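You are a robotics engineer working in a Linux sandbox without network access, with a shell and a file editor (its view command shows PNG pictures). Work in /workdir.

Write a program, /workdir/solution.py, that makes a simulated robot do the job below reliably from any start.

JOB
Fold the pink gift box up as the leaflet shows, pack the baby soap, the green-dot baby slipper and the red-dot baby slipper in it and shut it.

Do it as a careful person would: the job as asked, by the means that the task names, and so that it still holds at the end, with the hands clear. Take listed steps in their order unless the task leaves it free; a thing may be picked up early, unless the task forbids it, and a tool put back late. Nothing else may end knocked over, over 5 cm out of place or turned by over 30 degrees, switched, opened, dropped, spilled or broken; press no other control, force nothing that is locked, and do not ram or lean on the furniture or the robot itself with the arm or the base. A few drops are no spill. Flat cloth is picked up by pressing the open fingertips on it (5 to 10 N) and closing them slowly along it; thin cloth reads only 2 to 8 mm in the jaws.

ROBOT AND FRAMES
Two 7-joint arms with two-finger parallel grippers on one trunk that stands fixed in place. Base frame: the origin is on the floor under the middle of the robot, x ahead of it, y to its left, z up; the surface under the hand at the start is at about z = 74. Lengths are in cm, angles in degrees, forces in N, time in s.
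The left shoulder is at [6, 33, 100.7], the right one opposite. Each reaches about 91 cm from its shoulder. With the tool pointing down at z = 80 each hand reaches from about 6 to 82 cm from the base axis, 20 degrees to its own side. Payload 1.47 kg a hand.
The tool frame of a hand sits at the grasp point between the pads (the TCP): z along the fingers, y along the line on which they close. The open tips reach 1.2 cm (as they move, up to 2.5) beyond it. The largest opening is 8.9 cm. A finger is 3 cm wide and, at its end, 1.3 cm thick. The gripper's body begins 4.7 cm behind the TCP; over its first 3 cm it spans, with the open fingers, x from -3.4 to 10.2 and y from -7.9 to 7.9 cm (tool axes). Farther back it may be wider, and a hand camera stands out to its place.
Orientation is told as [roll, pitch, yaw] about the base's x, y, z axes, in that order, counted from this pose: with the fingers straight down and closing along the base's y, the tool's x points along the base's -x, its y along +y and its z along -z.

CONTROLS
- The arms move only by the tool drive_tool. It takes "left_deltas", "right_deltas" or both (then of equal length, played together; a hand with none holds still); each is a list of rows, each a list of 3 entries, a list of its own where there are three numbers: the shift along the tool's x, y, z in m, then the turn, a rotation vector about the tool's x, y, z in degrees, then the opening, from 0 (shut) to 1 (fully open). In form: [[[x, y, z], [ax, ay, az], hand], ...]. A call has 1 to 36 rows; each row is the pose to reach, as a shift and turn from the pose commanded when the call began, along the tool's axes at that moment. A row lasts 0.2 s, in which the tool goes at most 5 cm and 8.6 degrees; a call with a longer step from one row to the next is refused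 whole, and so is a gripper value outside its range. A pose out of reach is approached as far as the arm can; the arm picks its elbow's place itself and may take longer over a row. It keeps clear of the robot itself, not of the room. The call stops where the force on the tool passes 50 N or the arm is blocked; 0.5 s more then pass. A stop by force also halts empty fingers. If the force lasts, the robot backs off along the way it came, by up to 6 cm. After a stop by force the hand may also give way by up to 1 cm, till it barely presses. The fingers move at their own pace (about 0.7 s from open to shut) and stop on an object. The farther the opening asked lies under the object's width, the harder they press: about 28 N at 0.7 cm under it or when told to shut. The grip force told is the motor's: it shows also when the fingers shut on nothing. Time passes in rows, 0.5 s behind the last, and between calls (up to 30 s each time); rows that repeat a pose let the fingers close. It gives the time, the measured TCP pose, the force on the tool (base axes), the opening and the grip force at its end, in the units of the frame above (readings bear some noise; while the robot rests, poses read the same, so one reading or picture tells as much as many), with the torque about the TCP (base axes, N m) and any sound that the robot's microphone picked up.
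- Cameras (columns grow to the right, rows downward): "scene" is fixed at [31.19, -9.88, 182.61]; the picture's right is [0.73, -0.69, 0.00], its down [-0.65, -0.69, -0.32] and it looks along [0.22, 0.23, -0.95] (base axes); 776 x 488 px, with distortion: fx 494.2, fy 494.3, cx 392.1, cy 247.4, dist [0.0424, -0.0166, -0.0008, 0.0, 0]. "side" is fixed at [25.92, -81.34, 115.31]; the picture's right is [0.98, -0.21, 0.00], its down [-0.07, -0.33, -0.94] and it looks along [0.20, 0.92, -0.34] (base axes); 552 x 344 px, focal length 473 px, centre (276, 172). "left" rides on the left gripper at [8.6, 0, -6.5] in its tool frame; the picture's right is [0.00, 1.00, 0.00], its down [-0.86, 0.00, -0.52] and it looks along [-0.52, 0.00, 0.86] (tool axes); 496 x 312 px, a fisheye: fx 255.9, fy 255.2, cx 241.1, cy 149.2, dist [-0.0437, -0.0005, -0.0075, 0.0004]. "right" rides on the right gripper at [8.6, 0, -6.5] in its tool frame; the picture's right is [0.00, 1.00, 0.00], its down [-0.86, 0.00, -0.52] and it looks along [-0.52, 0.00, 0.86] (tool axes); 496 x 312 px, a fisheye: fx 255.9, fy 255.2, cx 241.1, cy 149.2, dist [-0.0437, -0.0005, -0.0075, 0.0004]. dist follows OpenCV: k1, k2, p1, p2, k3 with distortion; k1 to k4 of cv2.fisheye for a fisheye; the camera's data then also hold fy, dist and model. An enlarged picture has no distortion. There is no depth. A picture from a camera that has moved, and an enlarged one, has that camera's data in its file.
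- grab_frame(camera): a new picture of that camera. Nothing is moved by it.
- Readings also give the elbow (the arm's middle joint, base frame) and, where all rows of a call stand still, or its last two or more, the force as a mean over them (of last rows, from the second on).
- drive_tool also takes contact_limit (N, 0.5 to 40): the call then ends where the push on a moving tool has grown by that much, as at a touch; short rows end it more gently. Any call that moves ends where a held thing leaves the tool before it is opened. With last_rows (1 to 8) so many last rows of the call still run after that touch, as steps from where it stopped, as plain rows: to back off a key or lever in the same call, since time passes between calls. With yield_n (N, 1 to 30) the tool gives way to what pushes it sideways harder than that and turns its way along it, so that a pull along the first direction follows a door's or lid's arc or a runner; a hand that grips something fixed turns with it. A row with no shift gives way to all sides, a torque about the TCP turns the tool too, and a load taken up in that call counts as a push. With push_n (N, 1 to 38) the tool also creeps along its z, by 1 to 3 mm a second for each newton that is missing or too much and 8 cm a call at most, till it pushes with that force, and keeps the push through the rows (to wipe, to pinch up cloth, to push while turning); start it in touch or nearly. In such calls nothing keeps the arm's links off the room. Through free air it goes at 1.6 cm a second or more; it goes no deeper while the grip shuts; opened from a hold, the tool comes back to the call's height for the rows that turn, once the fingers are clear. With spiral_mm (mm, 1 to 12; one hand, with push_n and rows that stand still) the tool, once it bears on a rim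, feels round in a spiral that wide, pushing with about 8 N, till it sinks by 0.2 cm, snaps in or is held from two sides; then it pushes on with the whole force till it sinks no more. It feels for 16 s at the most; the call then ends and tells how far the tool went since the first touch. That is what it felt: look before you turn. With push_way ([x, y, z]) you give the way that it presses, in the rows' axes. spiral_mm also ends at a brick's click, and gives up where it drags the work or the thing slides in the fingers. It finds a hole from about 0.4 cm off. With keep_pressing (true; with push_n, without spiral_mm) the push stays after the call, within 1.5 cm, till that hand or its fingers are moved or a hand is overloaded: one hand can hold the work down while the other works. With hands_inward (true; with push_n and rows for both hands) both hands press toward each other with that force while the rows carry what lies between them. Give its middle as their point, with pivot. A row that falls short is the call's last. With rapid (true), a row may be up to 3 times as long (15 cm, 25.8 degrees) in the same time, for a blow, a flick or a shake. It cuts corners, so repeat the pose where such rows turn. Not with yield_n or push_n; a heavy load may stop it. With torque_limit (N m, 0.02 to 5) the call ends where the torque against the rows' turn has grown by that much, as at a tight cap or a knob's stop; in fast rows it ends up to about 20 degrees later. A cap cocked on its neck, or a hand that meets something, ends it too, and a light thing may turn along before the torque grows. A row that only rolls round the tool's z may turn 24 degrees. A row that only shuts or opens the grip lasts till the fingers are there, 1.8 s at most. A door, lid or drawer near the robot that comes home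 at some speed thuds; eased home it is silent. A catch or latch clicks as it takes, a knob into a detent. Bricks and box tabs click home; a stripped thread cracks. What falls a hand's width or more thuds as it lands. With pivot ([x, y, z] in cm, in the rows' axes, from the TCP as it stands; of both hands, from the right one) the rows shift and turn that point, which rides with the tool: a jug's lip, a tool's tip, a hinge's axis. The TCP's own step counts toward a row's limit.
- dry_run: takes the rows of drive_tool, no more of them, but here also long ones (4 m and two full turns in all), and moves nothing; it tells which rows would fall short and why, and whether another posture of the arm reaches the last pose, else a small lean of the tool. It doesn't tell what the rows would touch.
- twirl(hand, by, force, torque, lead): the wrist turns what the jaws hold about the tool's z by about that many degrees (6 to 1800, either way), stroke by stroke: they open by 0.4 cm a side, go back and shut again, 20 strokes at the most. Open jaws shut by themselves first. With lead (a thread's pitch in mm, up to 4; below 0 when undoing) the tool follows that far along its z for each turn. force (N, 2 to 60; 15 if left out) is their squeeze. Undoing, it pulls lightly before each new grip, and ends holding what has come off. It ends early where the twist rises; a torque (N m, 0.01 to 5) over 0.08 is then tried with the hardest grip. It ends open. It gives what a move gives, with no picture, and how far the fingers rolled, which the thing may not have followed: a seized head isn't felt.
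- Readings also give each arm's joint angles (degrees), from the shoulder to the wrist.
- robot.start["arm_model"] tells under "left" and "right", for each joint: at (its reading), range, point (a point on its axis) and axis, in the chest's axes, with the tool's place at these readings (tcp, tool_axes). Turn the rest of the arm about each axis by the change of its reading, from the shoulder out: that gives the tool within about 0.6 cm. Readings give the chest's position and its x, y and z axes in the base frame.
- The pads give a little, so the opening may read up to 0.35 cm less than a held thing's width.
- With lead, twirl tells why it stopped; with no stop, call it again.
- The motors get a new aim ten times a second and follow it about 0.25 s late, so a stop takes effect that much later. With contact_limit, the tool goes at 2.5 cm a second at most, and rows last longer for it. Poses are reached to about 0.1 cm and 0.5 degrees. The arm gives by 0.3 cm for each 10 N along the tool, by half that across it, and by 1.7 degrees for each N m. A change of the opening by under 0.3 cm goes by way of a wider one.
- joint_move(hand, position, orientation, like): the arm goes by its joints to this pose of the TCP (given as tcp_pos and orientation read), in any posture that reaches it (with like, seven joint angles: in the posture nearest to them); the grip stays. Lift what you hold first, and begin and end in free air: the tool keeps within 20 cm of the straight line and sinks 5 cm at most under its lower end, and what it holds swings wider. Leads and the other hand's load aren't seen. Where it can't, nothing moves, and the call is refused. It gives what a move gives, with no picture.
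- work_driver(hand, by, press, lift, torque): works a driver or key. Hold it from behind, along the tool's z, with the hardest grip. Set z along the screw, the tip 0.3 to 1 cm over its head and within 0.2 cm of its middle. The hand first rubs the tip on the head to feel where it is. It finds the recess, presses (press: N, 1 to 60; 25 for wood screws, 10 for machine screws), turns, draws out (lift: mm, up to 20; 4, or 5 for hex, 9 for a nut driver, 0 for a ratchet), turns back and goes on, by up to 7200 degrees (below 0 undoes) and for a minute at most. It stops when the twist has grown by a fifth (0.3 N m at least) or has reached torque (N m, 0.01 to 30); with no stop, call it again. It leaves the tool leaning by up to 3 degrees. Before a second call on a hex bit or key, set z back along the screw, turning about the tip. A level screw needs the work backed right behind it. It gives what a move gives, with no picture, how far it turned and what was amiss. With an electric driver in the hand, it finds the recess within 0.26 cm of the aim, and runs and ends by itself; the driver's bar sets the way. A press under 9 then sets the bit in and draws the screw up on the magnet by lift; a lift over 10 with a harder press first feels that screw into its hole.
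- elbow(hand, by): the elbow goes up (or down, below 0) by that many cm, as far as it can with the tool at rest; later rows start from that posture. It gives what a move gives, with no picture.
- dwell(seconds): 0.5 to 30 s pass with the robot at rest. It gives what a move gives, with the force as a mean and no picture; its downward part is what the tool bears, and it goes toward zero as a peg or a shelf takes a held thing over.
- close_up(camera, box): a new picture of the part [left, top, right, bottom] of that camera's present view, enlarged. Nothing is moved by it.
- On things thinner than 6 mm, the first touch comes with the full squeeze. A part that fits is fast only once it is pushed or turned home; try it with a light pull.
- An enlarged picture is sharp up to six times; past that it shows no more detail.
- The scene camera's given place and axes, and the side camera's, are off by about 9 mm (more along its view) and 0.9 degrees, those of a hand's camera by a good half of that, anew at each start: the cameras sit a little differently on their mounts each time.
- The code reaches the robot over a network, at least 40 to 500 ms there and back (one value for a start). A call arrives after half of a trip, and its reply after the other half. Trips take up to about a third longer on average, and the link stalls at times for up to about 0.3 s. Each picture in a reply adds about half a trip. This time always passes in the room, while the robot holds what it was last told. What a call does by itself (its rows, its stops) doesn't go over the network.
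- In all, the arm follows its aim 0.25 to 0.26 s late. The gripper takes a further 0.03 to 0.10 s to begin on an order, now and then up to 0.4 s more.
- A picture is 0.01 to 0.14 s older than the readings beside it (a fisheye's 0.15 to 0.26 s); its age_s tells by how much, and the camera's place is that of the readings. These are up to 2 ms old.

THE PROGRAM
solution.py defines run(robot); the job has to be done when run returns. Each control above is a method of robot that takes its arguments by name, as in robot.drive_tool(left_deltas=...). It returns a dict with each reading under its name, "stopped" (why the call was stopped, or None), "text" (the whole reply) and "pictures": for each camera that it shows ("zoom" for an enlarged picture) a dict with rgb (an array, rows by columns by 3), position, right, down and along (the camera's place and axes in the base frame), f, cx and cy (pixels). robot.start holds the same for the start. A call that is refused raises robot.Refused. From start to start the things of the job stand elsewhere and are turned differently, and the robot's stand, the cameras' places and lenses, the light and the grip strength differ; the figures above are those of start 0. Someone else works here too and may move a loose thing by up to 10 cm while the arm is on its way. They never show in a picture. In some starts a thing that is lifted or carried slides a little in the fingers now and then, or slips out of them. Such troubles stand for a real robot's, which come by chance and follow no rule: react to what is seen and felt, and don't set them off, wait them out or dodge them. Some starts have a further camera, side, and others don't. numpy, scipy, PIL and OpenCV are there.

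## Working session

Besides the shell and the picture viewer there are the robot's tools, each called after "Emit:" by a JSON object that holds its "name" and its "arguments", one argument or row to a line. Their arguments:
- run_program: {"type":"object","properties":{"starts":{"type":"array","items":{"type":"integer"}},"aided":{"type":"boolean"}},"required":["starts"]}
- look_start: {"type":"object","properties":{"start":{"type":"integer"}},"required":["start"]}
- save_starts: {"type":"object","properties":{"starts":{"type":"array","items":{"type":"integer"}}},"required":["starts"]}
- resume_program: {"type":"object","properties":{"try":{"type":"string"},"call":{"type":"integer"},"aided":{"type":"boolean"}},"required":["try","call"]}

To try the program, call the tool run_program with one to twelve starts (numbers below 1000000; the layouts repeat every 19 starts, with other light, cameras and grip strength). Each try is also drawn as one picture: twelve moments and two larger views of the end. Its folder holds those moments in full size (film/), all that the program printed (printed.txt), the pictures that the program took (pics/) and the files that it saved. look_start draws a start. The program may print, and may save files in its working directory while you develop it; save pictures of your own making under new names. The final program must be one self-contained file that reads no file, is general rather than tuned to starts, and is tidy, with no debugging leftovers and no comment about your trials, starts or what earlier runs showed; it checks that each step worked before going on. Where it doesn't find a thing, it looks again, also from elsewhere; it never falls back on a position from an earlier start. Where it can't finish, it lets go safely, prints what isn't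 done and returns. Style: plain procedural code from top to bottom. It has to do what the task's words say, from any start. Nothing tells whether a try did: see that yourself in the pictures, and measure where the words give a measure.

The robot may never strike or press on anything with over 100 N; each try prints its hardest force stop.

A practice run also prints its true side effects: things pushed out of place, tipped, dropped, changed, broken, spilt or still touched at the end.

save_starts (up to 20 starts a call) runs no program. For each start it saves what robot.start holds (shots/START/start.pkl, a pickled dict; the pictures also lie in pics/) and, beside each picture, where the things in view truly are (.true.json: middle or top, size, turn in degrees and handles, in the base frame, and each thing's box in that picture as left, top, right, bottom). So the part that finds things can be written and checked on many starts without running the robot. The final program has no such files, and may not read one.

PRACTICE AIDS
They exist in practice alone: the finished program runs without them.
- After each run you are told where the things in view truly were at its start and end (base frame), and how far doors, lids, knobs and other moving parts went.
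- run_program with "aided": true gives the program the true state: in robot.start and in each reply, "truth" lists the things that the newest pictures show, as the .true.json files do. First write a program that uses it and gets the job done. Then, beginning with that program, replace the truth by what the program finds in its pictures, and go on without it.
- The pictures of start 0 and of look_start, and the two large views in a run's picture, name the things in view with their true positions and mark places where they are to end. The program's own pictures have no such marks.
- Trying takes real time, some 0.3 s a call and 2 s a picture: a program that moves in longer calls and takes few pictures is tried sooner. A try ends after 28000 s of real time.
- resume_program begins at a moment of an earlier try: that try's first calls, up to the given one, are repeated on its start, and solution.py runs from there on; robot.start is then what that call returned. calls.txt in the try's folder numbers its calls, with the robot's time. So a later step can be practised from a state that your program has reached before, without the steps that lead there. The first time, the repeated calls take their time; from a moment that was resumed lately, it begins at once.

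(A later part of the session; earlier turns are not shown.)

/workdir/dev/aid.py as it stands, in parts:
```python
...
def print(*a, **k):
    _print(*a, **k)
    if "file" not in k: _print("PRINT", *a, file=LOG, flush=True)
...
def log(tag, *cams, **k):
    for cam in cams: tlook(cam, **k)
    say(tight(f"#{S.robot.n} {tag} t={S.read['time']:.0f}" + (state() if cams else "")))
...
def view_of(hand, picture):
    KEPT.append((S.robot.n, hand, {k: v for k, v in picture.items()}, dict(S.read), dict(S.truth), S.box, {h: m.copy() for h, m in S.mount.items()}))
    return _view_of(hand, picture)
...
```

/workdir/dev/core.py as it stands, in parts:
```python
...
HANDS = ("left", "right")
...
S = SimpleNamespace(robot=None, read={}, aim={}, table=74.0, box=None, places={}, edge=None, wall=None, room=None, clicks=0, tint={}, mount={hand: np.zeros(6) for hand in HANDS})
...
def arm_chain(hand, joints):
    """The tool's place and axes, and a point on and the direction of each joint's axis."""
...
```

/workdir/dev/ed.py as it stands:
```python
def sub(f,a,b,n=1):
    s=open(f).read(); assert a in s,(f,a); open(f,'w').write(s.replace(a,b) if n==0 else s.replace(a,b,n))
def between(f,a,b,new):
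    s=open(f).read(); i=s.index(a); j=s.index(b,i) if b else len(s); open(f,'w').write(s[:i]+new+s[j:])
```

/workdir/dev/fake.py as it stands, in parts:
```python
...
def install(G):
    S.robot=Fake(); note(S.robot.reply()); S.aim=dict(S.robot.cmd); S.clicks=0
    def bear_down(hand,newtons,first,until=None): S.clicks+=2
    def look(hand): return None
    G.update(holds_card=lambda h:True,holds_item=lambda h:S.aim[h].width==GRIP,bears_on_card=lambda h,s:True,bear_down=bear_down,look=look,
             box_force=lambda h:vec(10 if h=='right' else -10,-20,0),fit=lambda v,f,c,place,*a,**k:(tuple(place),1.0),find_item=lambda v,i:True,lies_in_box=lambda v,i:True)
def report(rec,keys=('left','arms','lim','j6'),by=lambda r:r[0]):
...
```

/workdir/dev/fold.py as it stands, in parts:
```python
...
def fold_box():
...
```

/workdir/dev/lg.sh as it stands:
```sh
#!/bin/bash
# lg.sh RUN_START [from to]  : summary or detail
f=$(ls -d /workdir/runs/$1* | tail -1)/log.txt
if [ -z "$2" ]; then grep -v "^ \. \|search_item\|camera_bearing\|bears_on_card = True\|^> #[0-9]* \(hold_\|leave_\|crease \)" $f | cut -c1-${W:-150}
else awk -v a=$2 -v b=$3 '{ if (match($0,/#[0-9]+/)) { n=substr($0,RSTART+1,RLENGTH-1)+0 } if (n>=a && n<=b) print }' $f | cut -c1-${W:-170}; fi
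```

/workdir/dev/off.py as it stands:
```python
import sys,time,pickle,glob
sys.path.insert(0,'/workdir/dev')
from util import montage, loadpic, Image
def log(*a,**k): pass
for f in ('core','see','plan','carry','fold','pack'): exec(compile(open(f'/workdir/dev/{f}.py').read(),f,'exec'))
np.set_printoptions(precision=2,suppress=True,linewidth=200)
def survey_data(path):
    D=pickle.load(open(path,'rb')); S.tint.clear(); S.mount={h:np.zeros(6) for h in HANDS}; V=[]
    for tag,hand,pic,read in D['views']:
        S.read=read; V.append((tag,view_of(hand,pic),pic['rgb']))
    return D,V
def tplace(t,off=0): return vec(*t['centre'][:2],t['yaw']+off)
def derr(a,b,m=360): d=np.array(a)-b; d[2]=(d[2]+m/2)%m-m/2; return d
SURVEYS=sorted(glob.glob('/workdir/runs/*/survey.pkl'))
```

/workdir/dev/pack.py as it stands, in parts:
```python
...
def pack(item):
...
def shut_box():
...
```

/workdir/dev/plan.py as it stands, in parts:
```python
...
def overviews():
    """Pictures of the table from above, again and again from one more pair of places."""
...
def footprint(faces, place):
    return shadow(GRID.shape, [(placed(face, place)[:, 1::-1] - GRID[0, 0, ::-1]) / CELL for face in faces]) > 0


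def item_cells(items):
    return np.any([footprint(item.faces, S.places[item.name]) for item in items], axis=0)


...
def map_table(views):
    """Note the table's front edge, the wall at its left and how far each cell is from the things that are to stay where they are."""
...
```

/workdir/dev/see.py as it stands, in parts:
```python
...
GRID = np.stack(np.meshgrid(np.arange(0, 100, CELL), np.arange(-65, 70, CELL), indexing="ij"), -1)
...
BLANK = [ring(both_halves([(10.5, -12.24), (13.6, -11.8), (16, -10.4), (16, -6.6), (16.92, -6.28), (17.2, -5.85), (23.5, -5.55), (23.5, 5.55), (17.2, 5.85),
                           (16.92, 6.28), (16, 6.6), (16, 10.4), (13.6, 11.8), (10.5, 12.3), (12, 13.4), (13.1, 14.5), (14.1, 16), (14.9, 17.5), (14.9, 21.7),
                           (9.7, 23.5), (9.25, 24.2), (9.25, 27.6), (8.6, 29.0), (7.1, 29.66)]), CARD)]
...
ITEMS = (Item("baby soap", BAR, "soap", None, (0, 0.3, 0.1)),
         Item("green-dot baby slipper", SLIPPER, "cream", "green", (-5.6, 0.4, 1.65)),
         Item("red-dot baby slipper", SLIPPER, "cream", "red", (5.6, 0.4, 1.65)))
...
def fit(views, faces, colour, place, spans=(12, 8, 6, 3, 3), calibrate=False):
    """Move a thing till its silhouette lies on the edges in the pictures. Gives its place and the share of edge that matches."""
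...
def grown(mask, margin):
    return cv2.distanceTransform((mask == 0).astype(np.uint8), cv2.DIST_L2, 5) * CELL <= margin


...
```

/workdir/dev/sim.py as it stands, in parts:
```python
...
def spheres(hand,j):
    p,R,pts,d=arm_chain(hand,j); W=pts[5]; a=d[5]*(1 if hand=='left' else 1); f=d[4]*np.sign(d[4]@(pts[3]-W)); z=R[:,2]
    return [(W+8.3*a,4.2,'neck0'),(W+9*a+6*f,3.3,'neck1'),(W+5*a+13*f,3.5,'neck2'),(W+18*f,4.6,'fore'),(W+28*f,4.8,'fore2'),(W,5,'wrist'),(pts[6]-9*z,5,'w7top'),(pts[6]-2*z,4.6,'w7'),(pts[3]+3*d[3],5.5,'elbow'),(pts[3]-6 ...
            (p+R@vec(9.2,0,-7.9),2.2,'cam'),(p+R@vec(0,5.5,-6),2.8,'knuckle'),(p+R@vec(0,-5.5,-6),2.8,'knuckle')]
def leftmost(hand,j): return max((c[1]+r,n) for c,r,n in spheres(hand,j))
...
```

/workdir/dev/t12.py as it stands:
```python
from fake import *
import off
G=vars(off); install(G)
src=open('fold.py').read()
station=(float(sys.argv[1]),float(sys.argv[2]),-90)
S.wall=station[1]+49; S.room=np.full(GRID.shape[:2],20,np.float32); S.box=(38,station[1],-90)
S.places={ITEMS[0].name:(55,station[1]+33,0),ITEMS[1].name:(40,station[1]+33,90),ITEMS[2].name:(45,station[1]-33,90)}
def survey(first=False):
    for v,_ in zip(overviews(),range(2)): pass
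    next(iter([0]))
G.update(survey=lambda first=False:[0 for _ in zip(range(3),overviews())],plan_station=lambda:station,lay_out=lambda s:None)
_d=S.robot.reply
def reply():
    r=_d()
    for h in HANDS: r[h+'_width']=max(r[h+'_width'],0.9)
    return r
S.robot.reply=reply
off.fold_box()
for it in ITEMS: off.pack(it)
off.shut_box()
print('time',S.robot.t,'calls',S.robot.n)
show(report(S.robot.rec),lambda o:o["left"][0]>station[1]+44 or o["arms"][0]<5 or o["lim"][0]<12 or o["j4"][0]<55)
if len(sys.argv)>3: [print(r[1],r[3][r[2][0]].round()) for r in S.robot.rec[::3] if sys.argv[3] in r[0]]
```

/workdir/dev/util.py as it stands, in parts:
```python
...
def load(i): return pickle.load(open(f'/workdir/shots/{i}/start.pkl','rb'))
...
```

View /workdir/v.png

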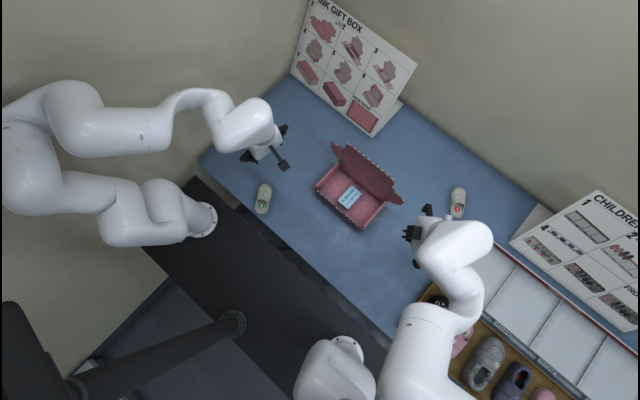

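```bash
cd /workdir/dev; python3 - <<'E'
from ed import *
sub('sim.py',"(pts[3]+3*d[3],5.5,'elbow')","(pts[3]+7.3*d[3],5.2,'elbow')")
E
cat > t15.py <<'E'
from sim import *
S.robot=SimpleNamespace(start={'arm_model':S.model}); S.read={'chest position':[0,0,100.7]}
for j in ([22,-23,-9,151,-14,49,-107],[19.4,-39.3,1.9,160.8,5.8,62.9,31.1],[28,-25,-12,152,-16,55,-72]):
    print(leftmost('left',j), arm_chain('left',j)[3][3])
for d in sorted(glob.glob('/workdir/runs/'+sys.argv[1]+'*')):
    st=pickle.load(open(d+'/states.pkl','rb')); L=open(d+'/log.txt').read().splitlines()
    heads={}
    for l in L:
        m=re.match(r'> #(\d+) (\w+)',l)
        if m: heads[int(m[1])]=m[2]
    out={}
    for n in sorted(k for k in st if k!='room'):
        s=pickle.loads(st[n]); j=s['read']['left_joint angles']; y,nm=leftmost('left',j)
        h=max([k for k in heads if k<n] or [0]); key=(heads.get(h,'start'),nm[:4])
        if n>1: out[key]=max(out.get(key,(0,0)),(y,n))
    w=s['wall']; print(d[-12:],'wall',w,' '.join(f"{k[0]}/{k[1]}#{v[1]}:{w-v[0]:.1f}" for k,v in sorted(out.items(),key=lambda kv:-kv[1][0])[:6]))
E
python3 t15.py 071
```

```text
(np.float64(48.537388635521665), 'elbow') [ 0.24  0.97 -0.06]
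(np.float64(49.66735897759434), 'elbow') [0.36 0.93 0.02]
(np.float64(49.73926357636796), 'elbow') [ 0.29  0.95 -0.09]
071_start101 wall 59.0 roll_side/elbo#320:4.1 crease/w7to#445:4.6 pick/neck#47:4.9 survey/neck#65:5.4 leave_lid/neck#439:5.4 survey/elbo#3:5.8Traceback (most recent call last):
  File "/workdir/dev/t15.py", line 16, in <module>
    w=s['wall']; print(d[-12:],'wall',w,' '.join(f"{k[0]}/{k[1]}#{v[1]}:{w-v[0]:.1f}" for k,v in sorted(out.items(),key=lambda kv:-kv[1][0])[:6]))
                                        ~~~~~~~~^^^^^^^^^^^^^^^^^^^^^^^^^^^^^^^^^^^^^^^^^^^^^^^^^^^^^^^^^^^^^^^^^^^^^^^^^^^^^^^^^^^^^^^^^^^^^^^^^
  File "/workdir/dev/t15.py", line 16, in <genexpr>
    w=s['wall']; print(d[-12:],'wall',w,' '.join(f"{k[0]}/{k[1]}#{v[1]}:{w-v[0]:.1f}" for k,v in sorted(out.items(),key=lambda kv:-kv[1][0])[:6]))
                                                                         ~^~~~~
TypeError: unsupported operand type(s) for -: 'NoneType' and 'float'
```

```bash
cd /workdir/dev; sed -i "s/w=s\['wall'\];/w=s['wall'] or 0;/" t15.py; python3 t15.py 071
```

```text
(np.float64(48.537388635521665), 'elbow') [ 0.24  0.97 -0.06]
(np.float64(49.66735897759434), 'elbow') [0.36 0.93 0.02]
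(np.float64(49.73926357636796), 'elbow') [ 0.29  0.95 -0.09]
071_start101 wall 59.0 roll_side/elbo#320:4.1 crease/w7to#445:4.6 pick/neck#47:4.9 survey/neck#65:5.4 leave_lid/neck#439:5.4 survey/elbo#3:5.8
071_start102 wall 0 survey/elbo#3:-52.8
071_start103 wall 49.5 survey/elbo#3:-0.5 pack/elbo#295:0.0 raise_side/elbo#197:1.7 slide_blank/elbo#57:1.9 roll_side/elbo#257:2.0 pick/neck#300:2.1
071_start107 wall 49.0 look_into_box/elbo#395:-1.8 put_in/elbo#329:-0.7 pack/elbo#261:0.2 survey/elbo#3:0.4 raise_side/elbo#200:0.7 pick/elbo#319:0.9
071_start108 wall 49.0 look_into_box/elbo#375:-1.3 pick/elbo#281:-0.7 pack/elbo#247:0.2 raise_side/elbo#187:0.7 survey/elbo#3:1.6 roll_side/elbo#239:1.9
071_start110 wall 49.0 pack/elbo#294:-0.2 raise_side/elbo#229:0.7 survey/elbo#90:0.8 roll_side/elbo#286:1.9 look_into_box/elbo#347:2.1 pick/elbo#336:2.6
071_start112 wall 59.0 roll_side/elbo#377:1.5 pick/neck#394:2.5 crease/w7to#503:5.0 survey/neck#50:5.8 leave_lid/neck#497:5.8 crease/neck#277:8.5
/071_start95 wall 54.5 survey/elbo#74:3.6 pick/neck#300:3.7 crease/w7to#374:4.0 survey/neck#51:4.2 leave_lid/neck#368:4.6 roll_side/elbo#251:5.1
/071_start96 wall 49.0 pick/elbo#339:-0.8 survey/elbo#3:-0.1 slide_blank/elbo#98:0.0 pack/elbo#306:0.3 raise_side/elbo#244:1.3 roll_side/elbo#298:1.7
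/071_start97 wall 54.0 survey/neck#3:2.6 survey/elbo#43:7.2 slide_blank/elbo#35:8.9 hold_blank/elbo#45:10.4
/071_start98 wall 59.0 roll_side/elbo#314:-0.2 survey/elbo#3:3.9 leave_lid/neck#294:5.8 crease/w7to#441:5.9 pick/neck#363:7.9 survey/neck#35:8.3
/071_start99 wall 49.0 raise_side/elbo#201:-0.1 pack/elbo#260:0.1 roll_side/elbo#252:1.5 survey/elbo#77:2.1 pick/neck#300:2.7 lower_lid/elbo#402:2.8
```

```bash
cd /workdir/dev; cat > t16.py <<'E'
from sim import *
S.robot=SimpleNamespace(start={'arm_model':S.model}); S.read={'chest position':[0,0,100.7]}
for d,ns in (('107',(395,329,261)),('108',(375,281)),('103',(3,295)),('98',(314,)),('99',(201,)),('96',(334,335,337,3,98))):
    st=pickle.load(open(f'/workdir/runs/071_start{d}/states.pkl','rb'))
    for n in ns:
        s=pickle.loads(st[n]); r=s['read']; j=r['left_joint angles']; p,R,pts,dd=arm_chain('left',j)
        print(d,n,s['wall'],j,r['left_elbow'],dd[3].round(2),round(leftmost('left',j)[0],1),[k for k in r if 'leant' in k],r.get('hardest press of base, trunk or arm so far'),r['chest axes'][0])
for d in sorted(glob.glob('/workdir/runs/071*')):
    st=pickle.load(open(d+'/states.pkl','rb')); seen=set()
    for n in sorted(k for k in st if k!='room'):
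        for k in pickle.loads(st[n])['read']:
            if 'leant' in k and k not in seen: seen.add(k); print(d[-12:],n,k)
E
python3 t16.py
```

```text
107 395 49.0 [29.2, -30.4, -9.1, 128.2, -12.8, 79.5, -107.0] [-2.67, 38.61, 128.46] [ 0.36  0.93 -0.08] 50.8 ['the left forearm leant on something, up to 26 N'] None [1.0, 0.0, -0.0004]
107 329 49.0 [24.8, -25.3, -13.0, 152.7, -16.3, 49.7, -106.5] [-0.39, 37.4, 129.51] [ 0.22  0.97 -0.1 ] 49.7 [] None [1.0, 0.0, 0.0]
107 261 49.0 [22.2, -23.5, -10.4, 151.5, -14.7, 48.8, -108.2] [0.01, 36.33, 129.65] [ 0.22  0.97 -0.07] 48.8 [] None [1.0, 0.0, -0.0001]
108 375 49.0 [28.5, -28.6, -9.5, 126.8, -12.2, 79.1, -108.5] [-1.59, 38.08, 128.8] [ 0.34  0.94 -0.08] 50.3 [] None [1.0, 0.0001, 0.0]
108 281 49.0 [14.9, -45.6, -0.5, 165.1, -9.7, 60.8, -86.1] [-10.78, 37.48, 124.73] [ 0.25  0.97 -0.01] 49.7 [] None [1.0, 0.0, 0.0]
103 3 None [54.2, -16.8, -32.7, 119.3, -9.3, 75.2, -154.9] [5.9, 38.17, 129.76] [ 0.38  0.91 -0.16] 50.0 [] None [1.0, 0.0, 0.0]
103 295 49.5 [23.8, -25.2, -12.3, 152.6, -16.5, 49.6, -107.4] [-0.68, 37.49, 129.64] [ 0.22  0.97 -0.09] 49.5 ['the left forearm leant on something, up to 61 N'] 57 N [1.0, 0.0, -0.0001]
98 314 59.0 [53.3, -37.0, -53.7, 149.4, -48.4, 40.2, 34.2] [0.39, 47.89, 126.14] [ 0.09  0.87 -0.49] 59.2 [] None [1.0, 0.0, 0.0001]
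99 201 49.0 [21.8, -25.5, -10.3, 160.3, 21.5, 20.8, -3.6] [-0.88, 36.62, 129.56] [ 0.22  0.97 -0.08] 49.1 [] None [1.0, 0.0, 0.0001]
96 334 49.0 [22.2, -23.3, -9.2, 151.4, -14.5, 49.2, -107.3] [-0.04, 36.37, 129.7] [ 0.24  0.97 -0.06] 48.6 [] None [1.0, 0.0, 0.0]
96 335 49.0 [19.4, -39.3, 1.9, 160.8, 5.8, 62.9, 31.1] [-7.66, 37.86, 126.59] [0.36 0.93 0.02] 49.7 ['the left forearm leant on something, up to 78 N'] 78 N [1.0, 0.0, -0.0001]
96 337 49.0 [28.2, -25.0, -12.0, 151.6, -15.5, 55.4, -72.0] [-0.52, 37.95, 129.28] [ 0.3   0.95 -0.09] 49.8 ['the left forearm leant on something, up to 78 N', 'the left forearm leant on something, up to 72 N'] 78 N [1.0, 0.0, 0.0]
96 3 None [38.0, -19.9, -14.8, 118.7, -5.1, 80.6, -155.2] [2.54, 37.04, 129.83] [ 0.41  0.91 -0.09] 49.1 [] None [1.0, 0.0, 0.0]
96 98 49.0 [40.1, -26.4, 1.3, 143.8, 4.8, 55.6, 151.4] [-0.31, 38.44, 129.44] [0.66 0.75 0.01] 49.0 [] None [1.0, 0.0, 0.0]
071_start103 58 the left forearm leant on something, up to 61 N
071_start107 395 the left forearm leant on something, up to 26 N
071_start107 396 the left forearm leant on something, up to 27 N
/071_start96 335 the left forearm leant on something, up to 78 N
/071_start96 337 the left forearm leant on something, up to 72 N
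```

```bash
cd /workdir/dev; sed -n 5,12p ../runs/071_start98/calls.txt | cut -c1-200; ./lg.sh 071_start98 296 320 | cut -c1-140; grep plan_station ../runs/071*/log.txt; python3 t12.py 47 9.5 roll_side | tail -60 | cut -c1-170
```

```text
5 12.1 s dwell
6 12.4 s grab_frame
7 13.9 s dwell
8 14.3 s grab_frame
9 17.1 s joint_move
10 19.8 s joint_move
11 21.1 s dwell
12 21.4 s grab_frame
 . #296 drive t=732 L[-22.03 -2. 17. ] F[0.1 -0. 0.1] w0.0 j[-10 -12 3 136 18 59 44]
> #296 roll_side -1
 . #297 drive t=736 L[-21.91 -2.1 6.65] F[0.2 0.1 -0.7] w0.0 j[27 -10 -27 159 58 14 -52]
 . #298 drive t=739 L[-14.9 -2.18 9.19] F[0. 0. 0.8] w7.19 j[14 -13 2 162 29 8 -11]
 . #299 drive t=744 L[-9.48 -1.28 3.73] F[1.5 1.2 1. ] w4.83 j[53 4 -40 157 -38 -3 53]
 . #300 drive t=746 L[-8.26 -1.74 2.7 ] F[-0.9 0.6 0.4] w5.59 j[63 7 -47 153 -52 2 70]
 . #301 drive t=751 L[-10.49 -1.7 1.72] F[-1.7 -0.4 -0. ] w0.92 j[62 9 -50 154 -56 -2 70]
 . #302 drive t=753 L[-10.35 -1.52 1.58] F[-3.2 -5.3 18.4] w0.92 j[64 10 -52 154 -57 -3 72]
 . #303 drive t=754 L[-10.38 -1.48 1.32] F[-1.1 -2.3 20.8] w0.92 j[67 12 -55 153 -58 -5 73]
 . #304 drive t=756 L[-10.39 -1.46 0.95] F[-1.4 0.1 21.6] w0.95 j[68 14 -56 153 -58 -7 74]
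 . #305 drive t=758 L[-10.37 -1.47 0.79] F[-1.5 -1.6 32.4] w0.95 j[68 15 -57 153 -58 -8 74]
 . #306 drive t=759 L[-10.36 -1.46 0.78] F[-1.8 -2.6 40.9] w0.95 j[68 15 -57 154 -58 -9 74]
  !! #306 heard click, click
 . #307 drive t=761 L[-10.38 -1.54 0.86] F[-2.4 0.6 0.3] w0.95 j[68 14 -56 154 -57 -7 74]
 . #308 drive t=762 L[-10.38 -1.66 1.74] F[-0.2 0.3 -0.4] w3.49 j[65 10 -52 154 -56 -2 71]
 . #309 drive t=765 L[-10.15 -1.74 8.66] F[0.1 0.1 0. ] w0.0 j[62 -12 -46 154 -50 19 61]
 . #310 drive t=766 L[-10.21 -1.79 7.2 ] F[0.3 -0.2 -0.8] w0.0 j[62 -8 -46 155 -51 15 63]
 . #311 drive t=768 L[-10.08 -1.66 6.95] F[-0.5 -4.1 14.7] w0.0 j[62 -7 -47 155 -51 14 63]
 . #312 drive t=769 L[-10.08 -1.66 6.95] F[-0.9 -1.3 19.1] w0.0 j[61 -7 -46 155 -53 13 64]
 . #313 drive t=771 L[-15.41 -1.8 15.11] F[0.3 0.4 -0.3] w0.0 j[57 -32 -45 154 -49 36 50]
 . #314 drive t=772 L[-24.09 0.94 17.36] F[-0.4 0.7 0. ] w0.0 j[53 -37 -54 149 -48 40 34]
 . #315 joint t=775 L[-21.97 -1.98 16.98] F[0.2 -0.2 0.1] w0.0 j[-6 -12 0 136 17 59 44]
 . #316 drive t=776 L[-21.98 -1.99 16.99] F[0.1 0.1 0.2] w0.0 j[-6 -12 0 136 17 59 44]
#317 roll_side t=776 box[-0. -0.1 0.2] 0/0 back=90 front=84 Lbear=90 Lfear=90 Linner=99 Louter=90 Ltop=80 Rbear=90 Rfear=90 Rinner=99 Router
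> #317 leave_lid 1
 . #318 drive t=780 R[17. 1.96 21.89] F[0.2 -0.1 0.6] w4.97 j[16 -1 -5 128 60 60 65]
 . #319 drive t=781 R[17.77 -1.93 19.96] F[-0.5 -0.7 -0.3] w4.97 j[16 -7 -4 137 62 57 62]
 . #320 joint t=783 R[22.03 -2. 17.11] F[-0.2 0.6 0.9] w4.97 j[17 -7 4 133 19 51 69]
../runs/071_start101/log.txt: #20 plan_station = (47.00 9.50 -90)
../runs/071_start103/log.txt: #20 plan_station = (47.00 0.00 -90)
../runs/071_start107/log.txt: #20 plan_station = (47.00 -0.50 -90)
../runs/071_start108/log.txt: #20 plan_station = (47.00 -0.50 -90)
../runs/071_start110/log.txt: #20 plan_station = (47.00 -0.50 -90)
../runs/071_start112/log.txt: #20 plan_station = (47.00 9.50 -90)
../runs/071_start95/log.txt: #20 plan_station = (47.00 5.00 -90)
../runs/071_start96/log.txt: #20 plan_station = (47.00 -0.50 -90)
../runs/071_start97/log.txt: #20 plan_station = (47.50 5.50 -90)
../runs/071_start98/log.txt: #20 plan_station = (47.00 9.50 -90)
../runs/071_start99/log.txt: #20 plan_station = (47.00 -0.50 -90)
107 [ 77.   3. -37. 150.  71.   0. -28.]
107 [ 73.  -2. -39. 155.  14.  -1.  23.]
107 [ 58.  -2. -28. 151. -22.   6.  55.]
107 [ 59.   0. -26. 148. -25.   9.  59.]
108 [ 60.   2. -25. 145. -23.  10.  59.]
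108 [ 61.   4. -24. 143. -21.  11.  59.]
108 [ 61.   7. -23. 141. -21.  10.  60.]
108 [ 62.  11. -23. 140. -20.   8.  62.]
108 [ 62.  14. -23. 139. -20.   5.  63.]
108 [ 67.  17. -26. 136. -24.   9.  67.]
109 [ 69.  19. -27. 134. -24.  12.  69.]
110 [ 71.  21. -27. 132. -25.  15.  70.]
110 [ 71.  21. -28. 133. -25.  14.  70.]
110 [ 71.  21. -28. 134. -26.  13.  70.]
110 [ 71.  21. -29. 135. -26.  13.  70.]
110 [ 71.  20. -29. 135. -27.  13.  70.]
110 [ 71.  20. -29. 135. -27.  13.  70.]
111 [ 71.  20. -29. 135. -27.  13.  70.]
112 [ 71.  21. -29. 135. -27.  12.  70.]
113 [ 72.  12. -29. 135. -27.  21.  68.]
113 [ 72.   9. -29. 134. -27.  24.  67.]
114 [ 72.  11. -29. 134. -27.  22.  67.]
115 [ 72.  -1. -31. 137. -30.  30.  65.]
116 [ 67. -13. -36. 141. -34.  35.  56.]
117 [ 57. -14. -31. 140. -25.  38.  56.]
117 [ 45. -12. -21. 138. -11.  42.  60.]
117 [ 34. -10. -11. 135.   4.  46.  65.]
117 [ 22.  -7.  -0. 133.  18.  50.  70.]
126 [ -4. -17.  -2. 145.  18.  47.  24.]
126 [  1. -21.  -7. 153.  23.  35.  -0.]
126 [ 10. -23. -16. 159.  32.  25. -30.]
127 [ 28. -10. -26. 159.  59.  13. -52.]
127 [ 29. -11. -23. 160.  58.  12. -47.]
127 [ 23. -14. -15. 162.  44.  10. -31.]
127 [ 13. -15.  -1. 163.  28.   9. -13.]
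127 [ 14. -13.   2. 162.  28.   8. -10.]
128 [ 11. -13.   6. 161.  25.   9.  -5.]
128 [ 11. -11.   8. 160.  24.   7.  -2.]
128 [ 12.  -8.  10. 159.  24.   5.   0.]
128 [ 15.  -3.   9. 159.  28.   0.  -2.]
128 [ 17.   0.   7. 159.  21.  -3.   5.]
129 [ 59.   4. -45. 156. -39.  -2.  55.]
129 [ 66.   7. -49. 154. -46.   0.  64.]
130 [ 67.   9. -51. 153. -48.   0.  67.]
130 [ 67.  10. -52. 154. -49.  -2.  67.]
130 [ 67.  10. -53. 154. -50.  -2.  67.]
130 [ 67.   9. -54. 155. -51.  -2.  66.]
130 [ 66.   9. -54. 155. -51.  -2.  66.]
130 [ 66.   9. -54. 155. -51.  -2.  66.]
132 [ 66.  10. -53. 155. -51.  -3.  66.]
133 [ 67.   4. -54. 155. -52.   3.  65.]
133 [ 68. -14. -53. 154. -54.  20.  63.]
133 [ 68. -14. -53. 154. -54.  20.  63.]
135 [ 69. -15. -53. 154. -54.  22.  63.]
135 [ 62. -34. -50. 154. -53.  39.  53.]
136 [ 58. -40. -58. 148. -53.  43.  37.]
137 [ 41. -32. -42. 145. -34.  48.  39.]
137 [ 23. -25. -26. 141. -15.  52.  41.]
137 [  6. -17. -11. 138.   5.  56.  43.]
138 [ -6. -12.  -1. 136.  17.  59.  44.]
```

```bash
cd /workdir/dev; cat t10.py | head -50; python3 -c "
from off import *
print([p.split('/')[-2] for p in SURVEYS])
D=pickle.load(open(SURVEYS[-1],'rb')); print(D.keys(), [(v[0],v[1]) for v in D['views']])"
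```

```text
from off import *
ims=[]
sel=SURVEYS if len(sys.argv)<2 else [p for p in SURVEYS if any(a in p for a in sys.argv[1:])]
for p in sel:
    D,V=survey_data(p); views=[v for t,v,_ in V if len(t)==1][:6]
    S.box,q=fit(views,BLANK,'pink',tplace(D['truth']['pink gift box']),calibrate=True)
    ok=[find_item(views,it) for it in ITEMS]
    t0=time.time(); map_table(views); st=plan_station(); out=plan_outset(st); way=plan_way(out); t1=time.time()
    needed=np.any([footprint(BLANK,pl) for pl in way]+[footprint(HAND_ROOM,st)],axis=0)
    im=np.dstack([needed*120,(S.room>0)*90+(GRID[...,0]>S.edge)*40,item_cells(ITEMS)*255]).astype(np.uint8)
    im[footprint(BLANK,S.box),0]=200
    msg=''
    for it in ITEMS:
        g=gaps(needed)[item_cells([it])].min()
        if g<1.2:
            hand='left' if S.places[it.name][1]>0 else 'right'
            pk=plan_parking(it,hand,needed); S.places[it.name]=pk; im[item_cells([it])]=(255,255,0)
            msg+=f" {it.name[:5]} {g:.1f}->{np.round(pk,1)} gap {gaps(needed)[item_cells([it])].min():.1f} fix {S.room[item_cells([it])].min():.1f}"
    fix=min(S.room[footprint(BLANK,pl)].min() for pl in way[4:])
    S0=S.box; strokes=[]
    for k in range(6):
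        w,pair=plan_stroke(plan_way(out)); strokes.append((len(w),round(w[-1,2]-w[0,2]),pair[0][:2].tolist(),pair[1][:2].tolist())); S.box=tuple(w[-1])
        if np.linalg.norm(derr(S.box,out))<1: break
    S.box=S0; msg+=str(strokes)
    print(p[14:25],all(ok),S.edge,S.wall,np.round(st[:2],1),np.round(out[:2],1),f"fix {fix:.1f} {S.room[footprint(HAND_ROOM,st)].min():.1f}",msg,round(t1-t0,1))
    for faces,pl,c in ((HAND_ROOM,st,(255,255,255)),(BLANK,out,(0,255,255))):
        m=footprint(faces,pl); im[m&(gaps(~m)<=0.5)]=c
    for w in way: im[int(w[0]/CELL),int((w[1]+65)/CELL)]=(0,0,0)
    ims.append(cv2.resize(im[::-1,::-1],None,fx=1.4,fy=1.4,interpolation=0))
montage(ims,4,'/workdir/v.png')
['056_start12', '056_start17', '056_start2', '056_start3', '066_start19', '066_start22', '066_start36']
dict_keys(['views', 'red-dot baby slipper', 'green-dot baby slipper', 'baby soap', 'truth', 'start']) [('A', 'left'), ('A', 'right'), ('B', 'left'), ('B', 'right'), ('C', 'left'), ('C', 'right'), ('red-dot baby slipper', 'right'), ('green-dot baby slipper', 'left'), ('baby soap', 'left')]
```

```bash
cd /workdir/dev; cat >> off.py <<'E'
def run_views(run):
    K=pickle.load(open(sorted(glob.glob('/workdir/runs/'+run+'*'))[0]+'/views.pkl','rb')); S.tint.clear(); S.mount={h:np.zeros(6) for h in HANDS}; out=[]
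    for n,hand,pic,read,truth,box,mount in K:
        S.read=read; out.append(SimpleNamespace(n=n,view=view_of(hand,pic),rgb=pic['rgb'],read=read,truth=truth,box=box,mount=mount,pic=pic,hand=hand))
    return out
E
cat > t17.py <<'E'
# whole job in the kinematic stand-in, from real first surveys
from fake import *
import off,os
G=vars(off)
def load(run):
    f=f'/tmp/map_{run}.pkl'
    if not os.path.exists(f):
        V=run_views(run); views=[v.view for v in V[:6]]; T=V[5].truth
        S.box,q=fit(views,BLANK,'pink',tplace(T['pink gift box']),calibrate=True)
        for it in ITEMS: S.places[it.name]=fit(views,it.faces,it.colour,tplace(T[it.name],0 if it.dot else 90))[0]
        map_table(views); pickle.dump((S.box,S.places,S.edge,S.wall,S.room,{h:V[5].read[h+'_joint angles'] for h in HANDS}),open(f,'wb'))
    return pickle.load(open(f,'rb'))
runs=[a for a in sys.argv[1:] if a[0]=='0']; opt=dict(a.split('=') for a in sys.argv[1:] if '=' in a)
maps={r:load(r) for r in runs}
_ps=off.plan_stroke
def plan_stroke(way):
    r=_ps(way); S.next=tuple(r[0][-1]); return r
def survey(first=False):
    if getattr(S,'next',None): S.box=S.next; S.next=None
    for _ in zip(range(3),overviews()): pass
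for run in runs:
    install(G); S.box,S.places,S.edge,S.wall,S.room,J=maps[run]; S.next=None
    if 'shake' in opt:
        rng=np.random.default_rng(int(opt['shake']))
        for it in ITEMS:
            for k in range(200):
                p=S.places[it.name]; q=(p[0]+rng.uniform(-8,8),p[1]+rng.uniform(-8,8),rng.uniform(-180,180)); c=footprint(it.faces,q)
                if c.any() and S.room[c].min()>0 and GRID[c][:,0].min()>S.edge and not (c&grown(footprint(BLANK,S.box)|item_cells([o for o in ITEMS if o is not it]),1)).any(): S.places[it.name]=q; break
    G.update(survey=survey,plan_stroke=plan_stroke)
    _d=S.robot.reply
    def reply(_d=_d):
        r=_d()
        for h in HANDS: r[h+'_width']=max(r[h+'_width'],0.9)
        return r
    S.robot.reply=reply
    try:
        off.fold_box(); st=S.box; pl={k[:3]:np.round(v).astype(int).tolist() for k,v in S.places.items()}
        for it in ITEMS: off.pack(it)
        off.shut_box()
    except Trouble as e: print('TROUBLE',e)
    o=report(S.robot.rec[30:]); M=float(opt.get('m',2.5))
    print(run,'wall',S.wall,'edge',S.edge,np.round(st,1),pl,'t',round(S.robot.t))
    for k,v in o.items():
        bad=[]
        if S.wall-v['left'][0]<M: bad.append(f"wall {S.wall-v['left'][0]:.1f} {v['left'][1]}")
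        if v['arms'][0]<3: bad.append(f"arms {v['arms'][0]:.1f} {v['arms'][1]}")
        if v['lim'][0]<8: bad.append(f"lim {v['lim'][0]:.0f} {v['lim'][1]}")
        if v['j4'][0]<30: bad.append(f"j4 {v['j4'][0]:.0f} {v['j4'][1]}")
        if bad: print('    ',k[:50],'|',', '.join(bad))
E
time python3 t17.py 071_start96 071_start98 071_start103 071_start97
```

```text
071_start96 wall 49.0 edge 20.0 [ 47.   -0.5 -90. ] {'bab': [54, 32, 60], 'gre': [26, 22, 124], 'red': [70, -30, 120]} t 802
     swing_to<overviews<survey* | wall 2.4 elbow
     rise<overviews<survey | j4 22 r
     swing_to<slide_blank<lay_out* | wall -0.2 elbow
     slide_blank<lay_out | wall 0.4 elbow
     raise_side | wall 0.3 elbow
     step_aside<raise_side | wall 0.7 elbow
     swing_to<step_aside<raise_side* | wall 1.5 elbow
     roll_side | wall -0.1 elbow
     step_aside<roll_side | wall 1.9 elbow
     swing_to<step_aside<roll_side* | wall 2.1 elbow
     glide<round_lid<pack | wall -2.5 elbow
     swing_to<pick<pack* | wall -2.3 elbow
     pick<pack | wall -1.8 elbow
     glide<put_in<pack | wall -1.5 elbow
     glide<round_lid<look_into_box | wall -4.9 elbow
     step_aside<look_into_box<pack | wall -3.6 elbow
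     swing_to<step_aside<look_into_box* | wall -0.3 elbow
     lower_lid | lim 0 l7
  UNREACH swing_to<slide_blank<lay_out* [70.8  18.06 96.89]
  UNREACH swing_to<pick<pack* [73.82 30.34 90.37]
  UNREACH swing_to<pick<pack* [73.82 30.34 90.37]
071_start98 wall 59.0 edge 35.0 [ 47.    9.5 -90. ] {'bab': [74, 30, 101], 'gre': [56, 41, 60], 'red': [52, -25, 81]} t 876
     swing_to<overviews<survey* | j4 25 r
     rise<overviews<survey | j4 6 r
     roll_side | wall 0.6 elbow
     step_aside<roll_side | wall -1.8 elbow
     swing_to<step_aside<roll_side* | wall -0.2 elbow
     glide<round_lid<pack | lim -108 l4, j4 -111 l
     swing_to<pick<pack* | j4 17 l
     pick<pack | lim 4 l4, j4 1 l
     glide<put_in<pack | lim -108 l4, j4 -111 l
     put_in<pack | lim -88 l4, j4 -91 l
     rise<release<put_in | lim -86 l4, j4 -89 l
     glide<look_into_box<pack | lim -87 l4, j4 -90 l
     glide<round_lid<look_into_box | lim -105 l4, j4 -108 l
     step_aside<look_into_box<pack | lim -100 l4, j4 -103 l
     swing_to<step_aside<look_into_box* | lim -71 l4, j4 -74 l
071_start103 wall 49.5 edge 25.0 [ 47.   0. -90.] {'bab': [62, 30, 60], 'gre': [49, 33, -63], 'red': [32, -34, -94]} t 778
     swing_to<overviews<survey* | wall -1.6 elbow
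     rise<overviews<survey | wall -2.1 elbow
     slide_blank<lay_out | wall 1.4 elbow
     raise_side | wall 0.8 elbow
     step_aside<raise_side | wall 1.2 elbow
     swing_to<step_aside<raise_side* | wall 2.0 elbow
     roll_side | wall 0.4 elbow
     step_aside<roll_side | wall 2.4 elbow
     glide<round_lid<pack | wall 0.5 elbow
     swing_to<pick<pack* | wall 2.5 neck0
     lower_lid | lim 1 l7
071_start97 wall 54.0 edge 40.0 [ 47.5   5.5 -90. ] {'bab': [64, 41, 61], 'gre': [51, 42, -11], 'red': [59, -25, -82]} t 727
     lower_lid | lim 6 l7
real	2m18.240s
user	2m19.558s
sys	0m0.709s
```

```bash
cd /workdir/dev; ./lg.sh 071_start96 0 0 >/dev/null; grep -n "lower_lid" ../runs/071_start99/log.txt | cut -c1-80; ./lg.sh 071_start99 396 404 | cut -c1-130;  ./lg.sh 071_start98 | cut -c1-170 | grep -v "fit \(soap\|cream\)" | head -70
```

```text
488:> #394 lower_lid
499:#405 lower_lid t=963 box[-0. 0.3 0.1] 0/0 back=91 front=89 Lbear=90 Lfear=90
 . #396 drive t=941 L[-1.97 3.82 16.09] F[-0.2 -0.8 5.1] w4.03 j[21 26 12 90 1 74 124]
 . #397 drive t=948 L[-1.92 -2.89 8.4 ] F[1.4 -0.9 3.8] w4.18 j[33 7 8 136 -47 25 174]
 . #398 drive t=952 L[-2.07 -5.65 5.45] F[-0.2 -0.7 2.7] w8.04 j[28 12 13 134 -20 29 150]
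 . #399 drive t=953 L[-2.06 -5.62 5.3 ] F[-1.7 -0.6 4.1] w8.11 j[28 12 13 134 -21 29 151]
 . #400 drive t=954 L[-2.06 -5.6 5.26] F[-0.9 -0.1 5.1] w8.11 j[28 12 13 134 -21 28 151]
 . #401 drive t=957 L[-2. -5.63 14.95] F[0.2 0.3 0.3] w8.0 j[27 1 16 129 -10 44 142]
 . #402 drive t=959 L[-24.19 -0.7 17.73] F[-0.1 0.3 -0.5] w8.0 j[14 -15 -2 142 -4 44 107]
 . #403 joint t=961 L[-22.24 -2. 17.89] F[-0.1 0. 0.2] w8.0 j[ 8 -12 -1 136 18 54 59]
 . #404 drive t=963 L[-22.01 -2. 17.01] F[0. 0.2 0.1] w0.0 j[ 8 -12 -1 136 18 54 59]
> #0 survey
 #20 fit pink = (51.78 -2.08 124.10) 0.97
 #20 plan_station = (47.00 9.50 -90)
> #20 lay_out (47.00 9.50 -90)
 #20 plan_outset = (43.50 9.50 -90)
> #20 park green
 #20 plan_parking green left = (56.50 41.00 60)
> #20 pick left green 4.50
  !! #33 stopped stopped in row 2 (left hand): the force on the tool changed by as much as was asked; the commanded pose now lies on the row's line, a
> #34 survey
 #42 fit pink = (51.85 -2.16 124.20) 0.98
 #42 plan_outset = (43.50 9.50 -90)
> #42 slide_blank
 #49 fit pink = (52.18 -1.84 124.13) 0.64
 #49 blank_is_there = True
  !! #58 stopped stopped in row 9 (right hand): the force on the tool passed its limit at 50 N (the readings are from after the stop); the commanded p
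PRINT Trying again, as the blank could not be slid: stopped in row 9 (right hand): the force on the tool passed its limit at 50 N (the readings are fr
> #61 survey
 #69 fit pink = (59.54 7.25 142.60) 0.99
 #69 plan_outset = (43.50 9.50 -90)
> #69 slide_blank
 #76 fit pink = (59.37 7.32 141.73) 0.78
 #76 blank_is_there = True
> #85 survey
  !! #87 right hand out of reach, approached as far as the arm can row 6 (row 6: the arm is stretched; short by 2.4 cm and 0.0 degrees)
 #93 fit pink = (57.68 6.84 -149.06) 0.98
 #93 plan_outset = (43.50 9.50 -90)
> #93 slide_blank
 #100 fit pink = (57.50 6.94 -149.09) 0.71
 #100 blank_is_there = True
  !! #108 stopped stopped in row 20 (left hand): the force on the tool passed its limit at 50 N (the readings are from after the stop); the commanded 
PRINT Trying again, as the blank could not be slid: stopped in row 20 (left hand): the force on the tool passed its limit at 50 N (the readings are fr
> #111 survey
 #119 fit pink = (50.46 9.33 -102.22) 0.97
 #119 plan_outset = (43.50 9.50 -90)
> #119 slide_blank
 #126 fit pink = (50.26 9.12 -102.63) 0.70
 #126 blank_is_there = True
> #133 survey
 #141 fit pink = (46.11 9.69 -94.37) 0.99
 #141 plan_outset = (43.50 9.50 -90)
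 #151 fit pink = (45.88 9.59 -94.62) 0.79
 #151 blank_is_there = True
 #151 hold_blank = True
> #151 lift_walls (47.00 9.50 -90)
> #152 prise_front 6
#171 lift_walls t=399 box[-0.3 0.1 0.3] 0/1 back=39 front=88
> #171 crease_walls
 #180 bears_on_card right = True
 #185 bears_on_card right = True
#190 crease_walls t=460 box[-0.3 0.3 0.2] 0/0 back=85 front=85 Lbear=-11 Lfear=-6 lid=8 Rbear=-11 Rfear=-6
> #197 fold_ears -1
 #200 bears_on_card left = True
 #204 bears_on_card left = True
#209 fold_ears t=518 box[-0.4 0. 0.1] 0/0 back=80 front=90 Lbear=84 Lfear=85 Rbear=-11 Rfear=-6
> #216 fold_ears 1
 #219 bears_on_card right = True
 #223 bears_on_card right = True
#228 fold_ears t=577 box[-0.5 0. 0.2] 0/0 back=76 front=90 Lbear=84 Lfear=85 Rbear=78 Rfear=79
> #228 raise_side 1
 #235 bears_on_card right = True
#240 raise_side t=607 box[-0.4 0. 0.2] 0/0 back=76 front=90 Lbear=84 Lfear=85 Rbear=89 Rfear=86 Router=90
> #247 raise_side -1
 #253 bears_on_card left = True
#258 raise_side t=650 box[-0.3 0.2 0.2] 0/0 back=77 front=90 Lbear=89 Lfear=89 Linner=-38 Louter=88 Ltop=32 Rbear=77 Rfear=86 Router=46
> #265 roll_side 1
  !! #282 heard click, click
#289 roll_side t=716 box[-0.1 -0.2 0.2] 0/0 back=90 front=84 Lbear=87 Lfear=85 Linner=-38 Louter=46 Ltop=32 Rbear=90 Rfear=90 Rinner=99 Router=90 Rtop
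> #296 roll_side -1
  !! #306 heard click, click
```

```bash
cd /workdir/dev; ./lg.sh 071_start98 50 60 | cut -c1-200;  ./lg.sh 071_start98 101 110 | cut -c1-200; ./lg.sh 071_start112 | grep -n "stopped\|PRINT\|slide\|fit pink" | head -30 | cut -c1-160
```

```text
 . #50 drive t=106 L[5.94 -7.99 0.59] F[0.1 -0.6 0.1] w0.0 j[23 34 2 103 9 47 56]
 . #51 drive t=107 L[5.86 -7.99 0.42] F[2.8 1.5 8.4] w0.0 j[23 34 2 103 9 46 57]
 . #52 drive t=109 L[5.87 -7.99 0.41] F[2.6 2.2 11.2] w0.0 j[23 34 2 103 9 46 56]
 . #53 drive t=110 L[5.87 -7.99 0.4 ] F[-0.3 -0.6 13. ] w0.0 j[23 34 2 104 9 45 56]
 . #54 drive t=112 R[-11.27 18.94 0.68] F[0.9 -0.4 -0.1] w0.01 j[12 6 3 148 18 24 90]
 . #55 drive t=114 R[-11.4 18.84 0.43] F[2. 3.5 9.6] w0.01 j[12 7 3 148 18 24 90]
 . #56 drive t=116 R[-11.4 18.84 0.42] F[0.2 2.3 14.6] w0.01 j[12 7 3 148 18 23 90]
 . #57 drive t=122 L[ 9.65 -18.06 0.41] F[-2.4 1.6 10.3] w0.0 j[16 38 -2 96 11 49 53] R[-10.58 6. 0.42] F[1.3 5.4 15.1] w0.01 j[16 24 4 122 11 33 94]
 . #58 drive t=124 L[13.39 -18.2 0.48] F[-0.4 -0.7 0.1] w0.0 j[16 33 -4 106 14 43 62] R[-12.22 0.36 0.45] F[1.4 2.4 3.9] w0.01 j[14 34 5 105 7 42 83]
  !! #58 stopped stopped in row 9 (right hand): the force on the tool passed its limit at 50 N (the readings are from after the stop); the commanded pose is now the measu
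 . #59 drive t=126 L[13.29 -18.23 10.53] F[0. 0.6 0. ] w0.0 j[16 23 -6 103 12 56 65] R[-12.18 0.23 10.51] F[0.5 -0.3 0.2] w0.01 j[15 24 5 101 7 54 84]
PRINT Trying again, as the blank could not be slid: stopped in row 9 (right hand): the force on the tool passed its limit at 50 N (the readings are from after the stop); 
 . #60 drive t=128 L[13.5 -18.33 12.47] F[0.6 -0.6 0.3] w0.99 j[16 22 -6 102 11 59 65]
 . #101 drive t=230 L[-12.21 -8.61 0.74] F[0.2 0.3 -0.3] w0.0 j[9 41 1 91 6 54 42]
 . #102 drive t=232 L[-12.25 -8.49 0.44] F[1.6 -2.2 6.6] w0.0 j[10 41 1 90 6 54 42]
 . #103 drive t=234 L[-12.26 -8.48 0.42] F[2.7 -1.6 12.1] w0.0 j[10 41 1 91 6 53 42]
 . #104 drive t=236 R[20.17 1.95 0.56] F[0.5 -0.1 0.2] w0.0 j[32 14 5 138 13 23 120]
 . #105 drive t=237 R[20.06 1.96 0.42] F[4.5 0.2 10.2] w0.0 j[32 15 4 138 12 23 120]
 . #106 drive t=239 R[20.06 1.96 0.42] F[2.4 1.2 12.9] w0.0 j[33 15 4 138 12 22 120]
 . #107 drive t=245 L[-3.52 -14.59 0.41] F[-3. 3.5 9.3] w0.0 j[14 23 -2 123 14 36 62] R[21. 8.34 0.44] F[4.3 -2. 11.6] w0.0 j[20 15 7 137 13 28 84]
 . #108 drive t=250 L[ 8.52 -21.3 0.16] F[1.3 -0.2 1. ] w0.0 j[21 2 -2 156 20 20 94] R[16.52 11.64 0.46] F[0.3 -0.1 0.5] w0.0 j[15 24 9 121 4 39 56]
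  !! #108 stopped stopped in row 20 (left hand): the force on the tool passed its limit at 50 N (the readings are from after the stop); the commanded pose is now the meas
 . #109 drive t=252 L[ 8.82 -21.24 10.18] F[0.4 0.6 -0.4] w0.0 j[19 -16 -2 153 10 40 104] R[16.57 11.46 10.19] F[-0.4 -0.1 -0.3] w0.0 j[14 13 10 118 6 53 56]
PRINT Trying again, as the blank could not be slid: stopped in row 20 (left hand): the force on the tool passed its limit at 50 N (the readings are from after the stop); 
 . #110 drive t=254 L[ 8.69 -21.34 12.6 ] F[-0.3 -0.5 0.9] w1.0 j[18 -19 -1 151 9 45 105]
2: #20 fit pink = (32.10 5.36 -105.87) 0.99
19:  !! #46 stopped stopped in row 13 (right hand): the held thing left the tool; the commanded pose is now the measured one
20:PRINT Trying again, as the right hand was stopped: stopped in row 13 (right hand): the held thing left the tool; the commanded pose is now the measure
22: #56 fit pink = (32.16 5.36 -105.82) 0.99
24: #62 fit pink = (32.12 5.35 -105.89) 0.98
26: #68 fit pink = (32.08 5.35 -105.86) 0.99
38: #90 fit pink = (32.16 5.36 -105.84) 0.99
40: #96 fit pink = (32.13 5.35 -105.89) 0.98
42: #102 fit pink = (32.11 5.37 -105.87) 0.99
47:> #102 slide_blank
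48: #109 fit pink = (32.14 5.68 -105.87) 0.76
50:  !! #120 stopped stopped in row 5 (left hand): the force on the tool passed its limit at 50 N (the readings are from after the stop); the commanded p
51:PRINT Trying again, as the blank could not be slid: stopped in row 5 (left hand): the force on the tool passed its limit at 50 N (the readings are fro
53: #131 fit pink = (33.99 5.56 -105.48) 0.99
55: #137 fit pink = (33.96 5.51 -105.51) 0.99
57: #143 fit pink = (33.93 5.52 -105.52) 0.99
62:> #143 slide_blank
63: #150 fit pink = (33.96 5.90 -105.44) 0.76
65:  !! #157 stopped stopped in row 15 (right hand): the force on the tool passed its limit at 50 N (the readings are from after the stop); the commanded
66:PRINT Trying again, as the blank could not be slid: stopped in row 15 (right hand): the force on the tool passed its limit at 50 N (the readings are f
68: #168 fit pink = (35.59 5.56 -103.54) 1.00
70: #174 fit pink = (35.56 5.54 -103.54) 0.99
72: #180 fit pink = (35.52 5.55 -103.56) 0.99
77:> #180 slide_blank
78: #187 fit pink = (35.53 5.87 -103.54) 0.76
81: #203 fit pink = (37.68 5.93 -94.18) 1.00
83: #209 fit pink = (37.66 5.91 -94.18) 0.99
85: #215 fit pink = (37.63 5.90 -94.17) 0.99
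90: #224 fit pink = (37.52 5.70 -94.54) 0.77
100:  !! #264 stopped stopped in row 3 (left hand): the held thing left the tool; the commanded pose is now the measured one
```

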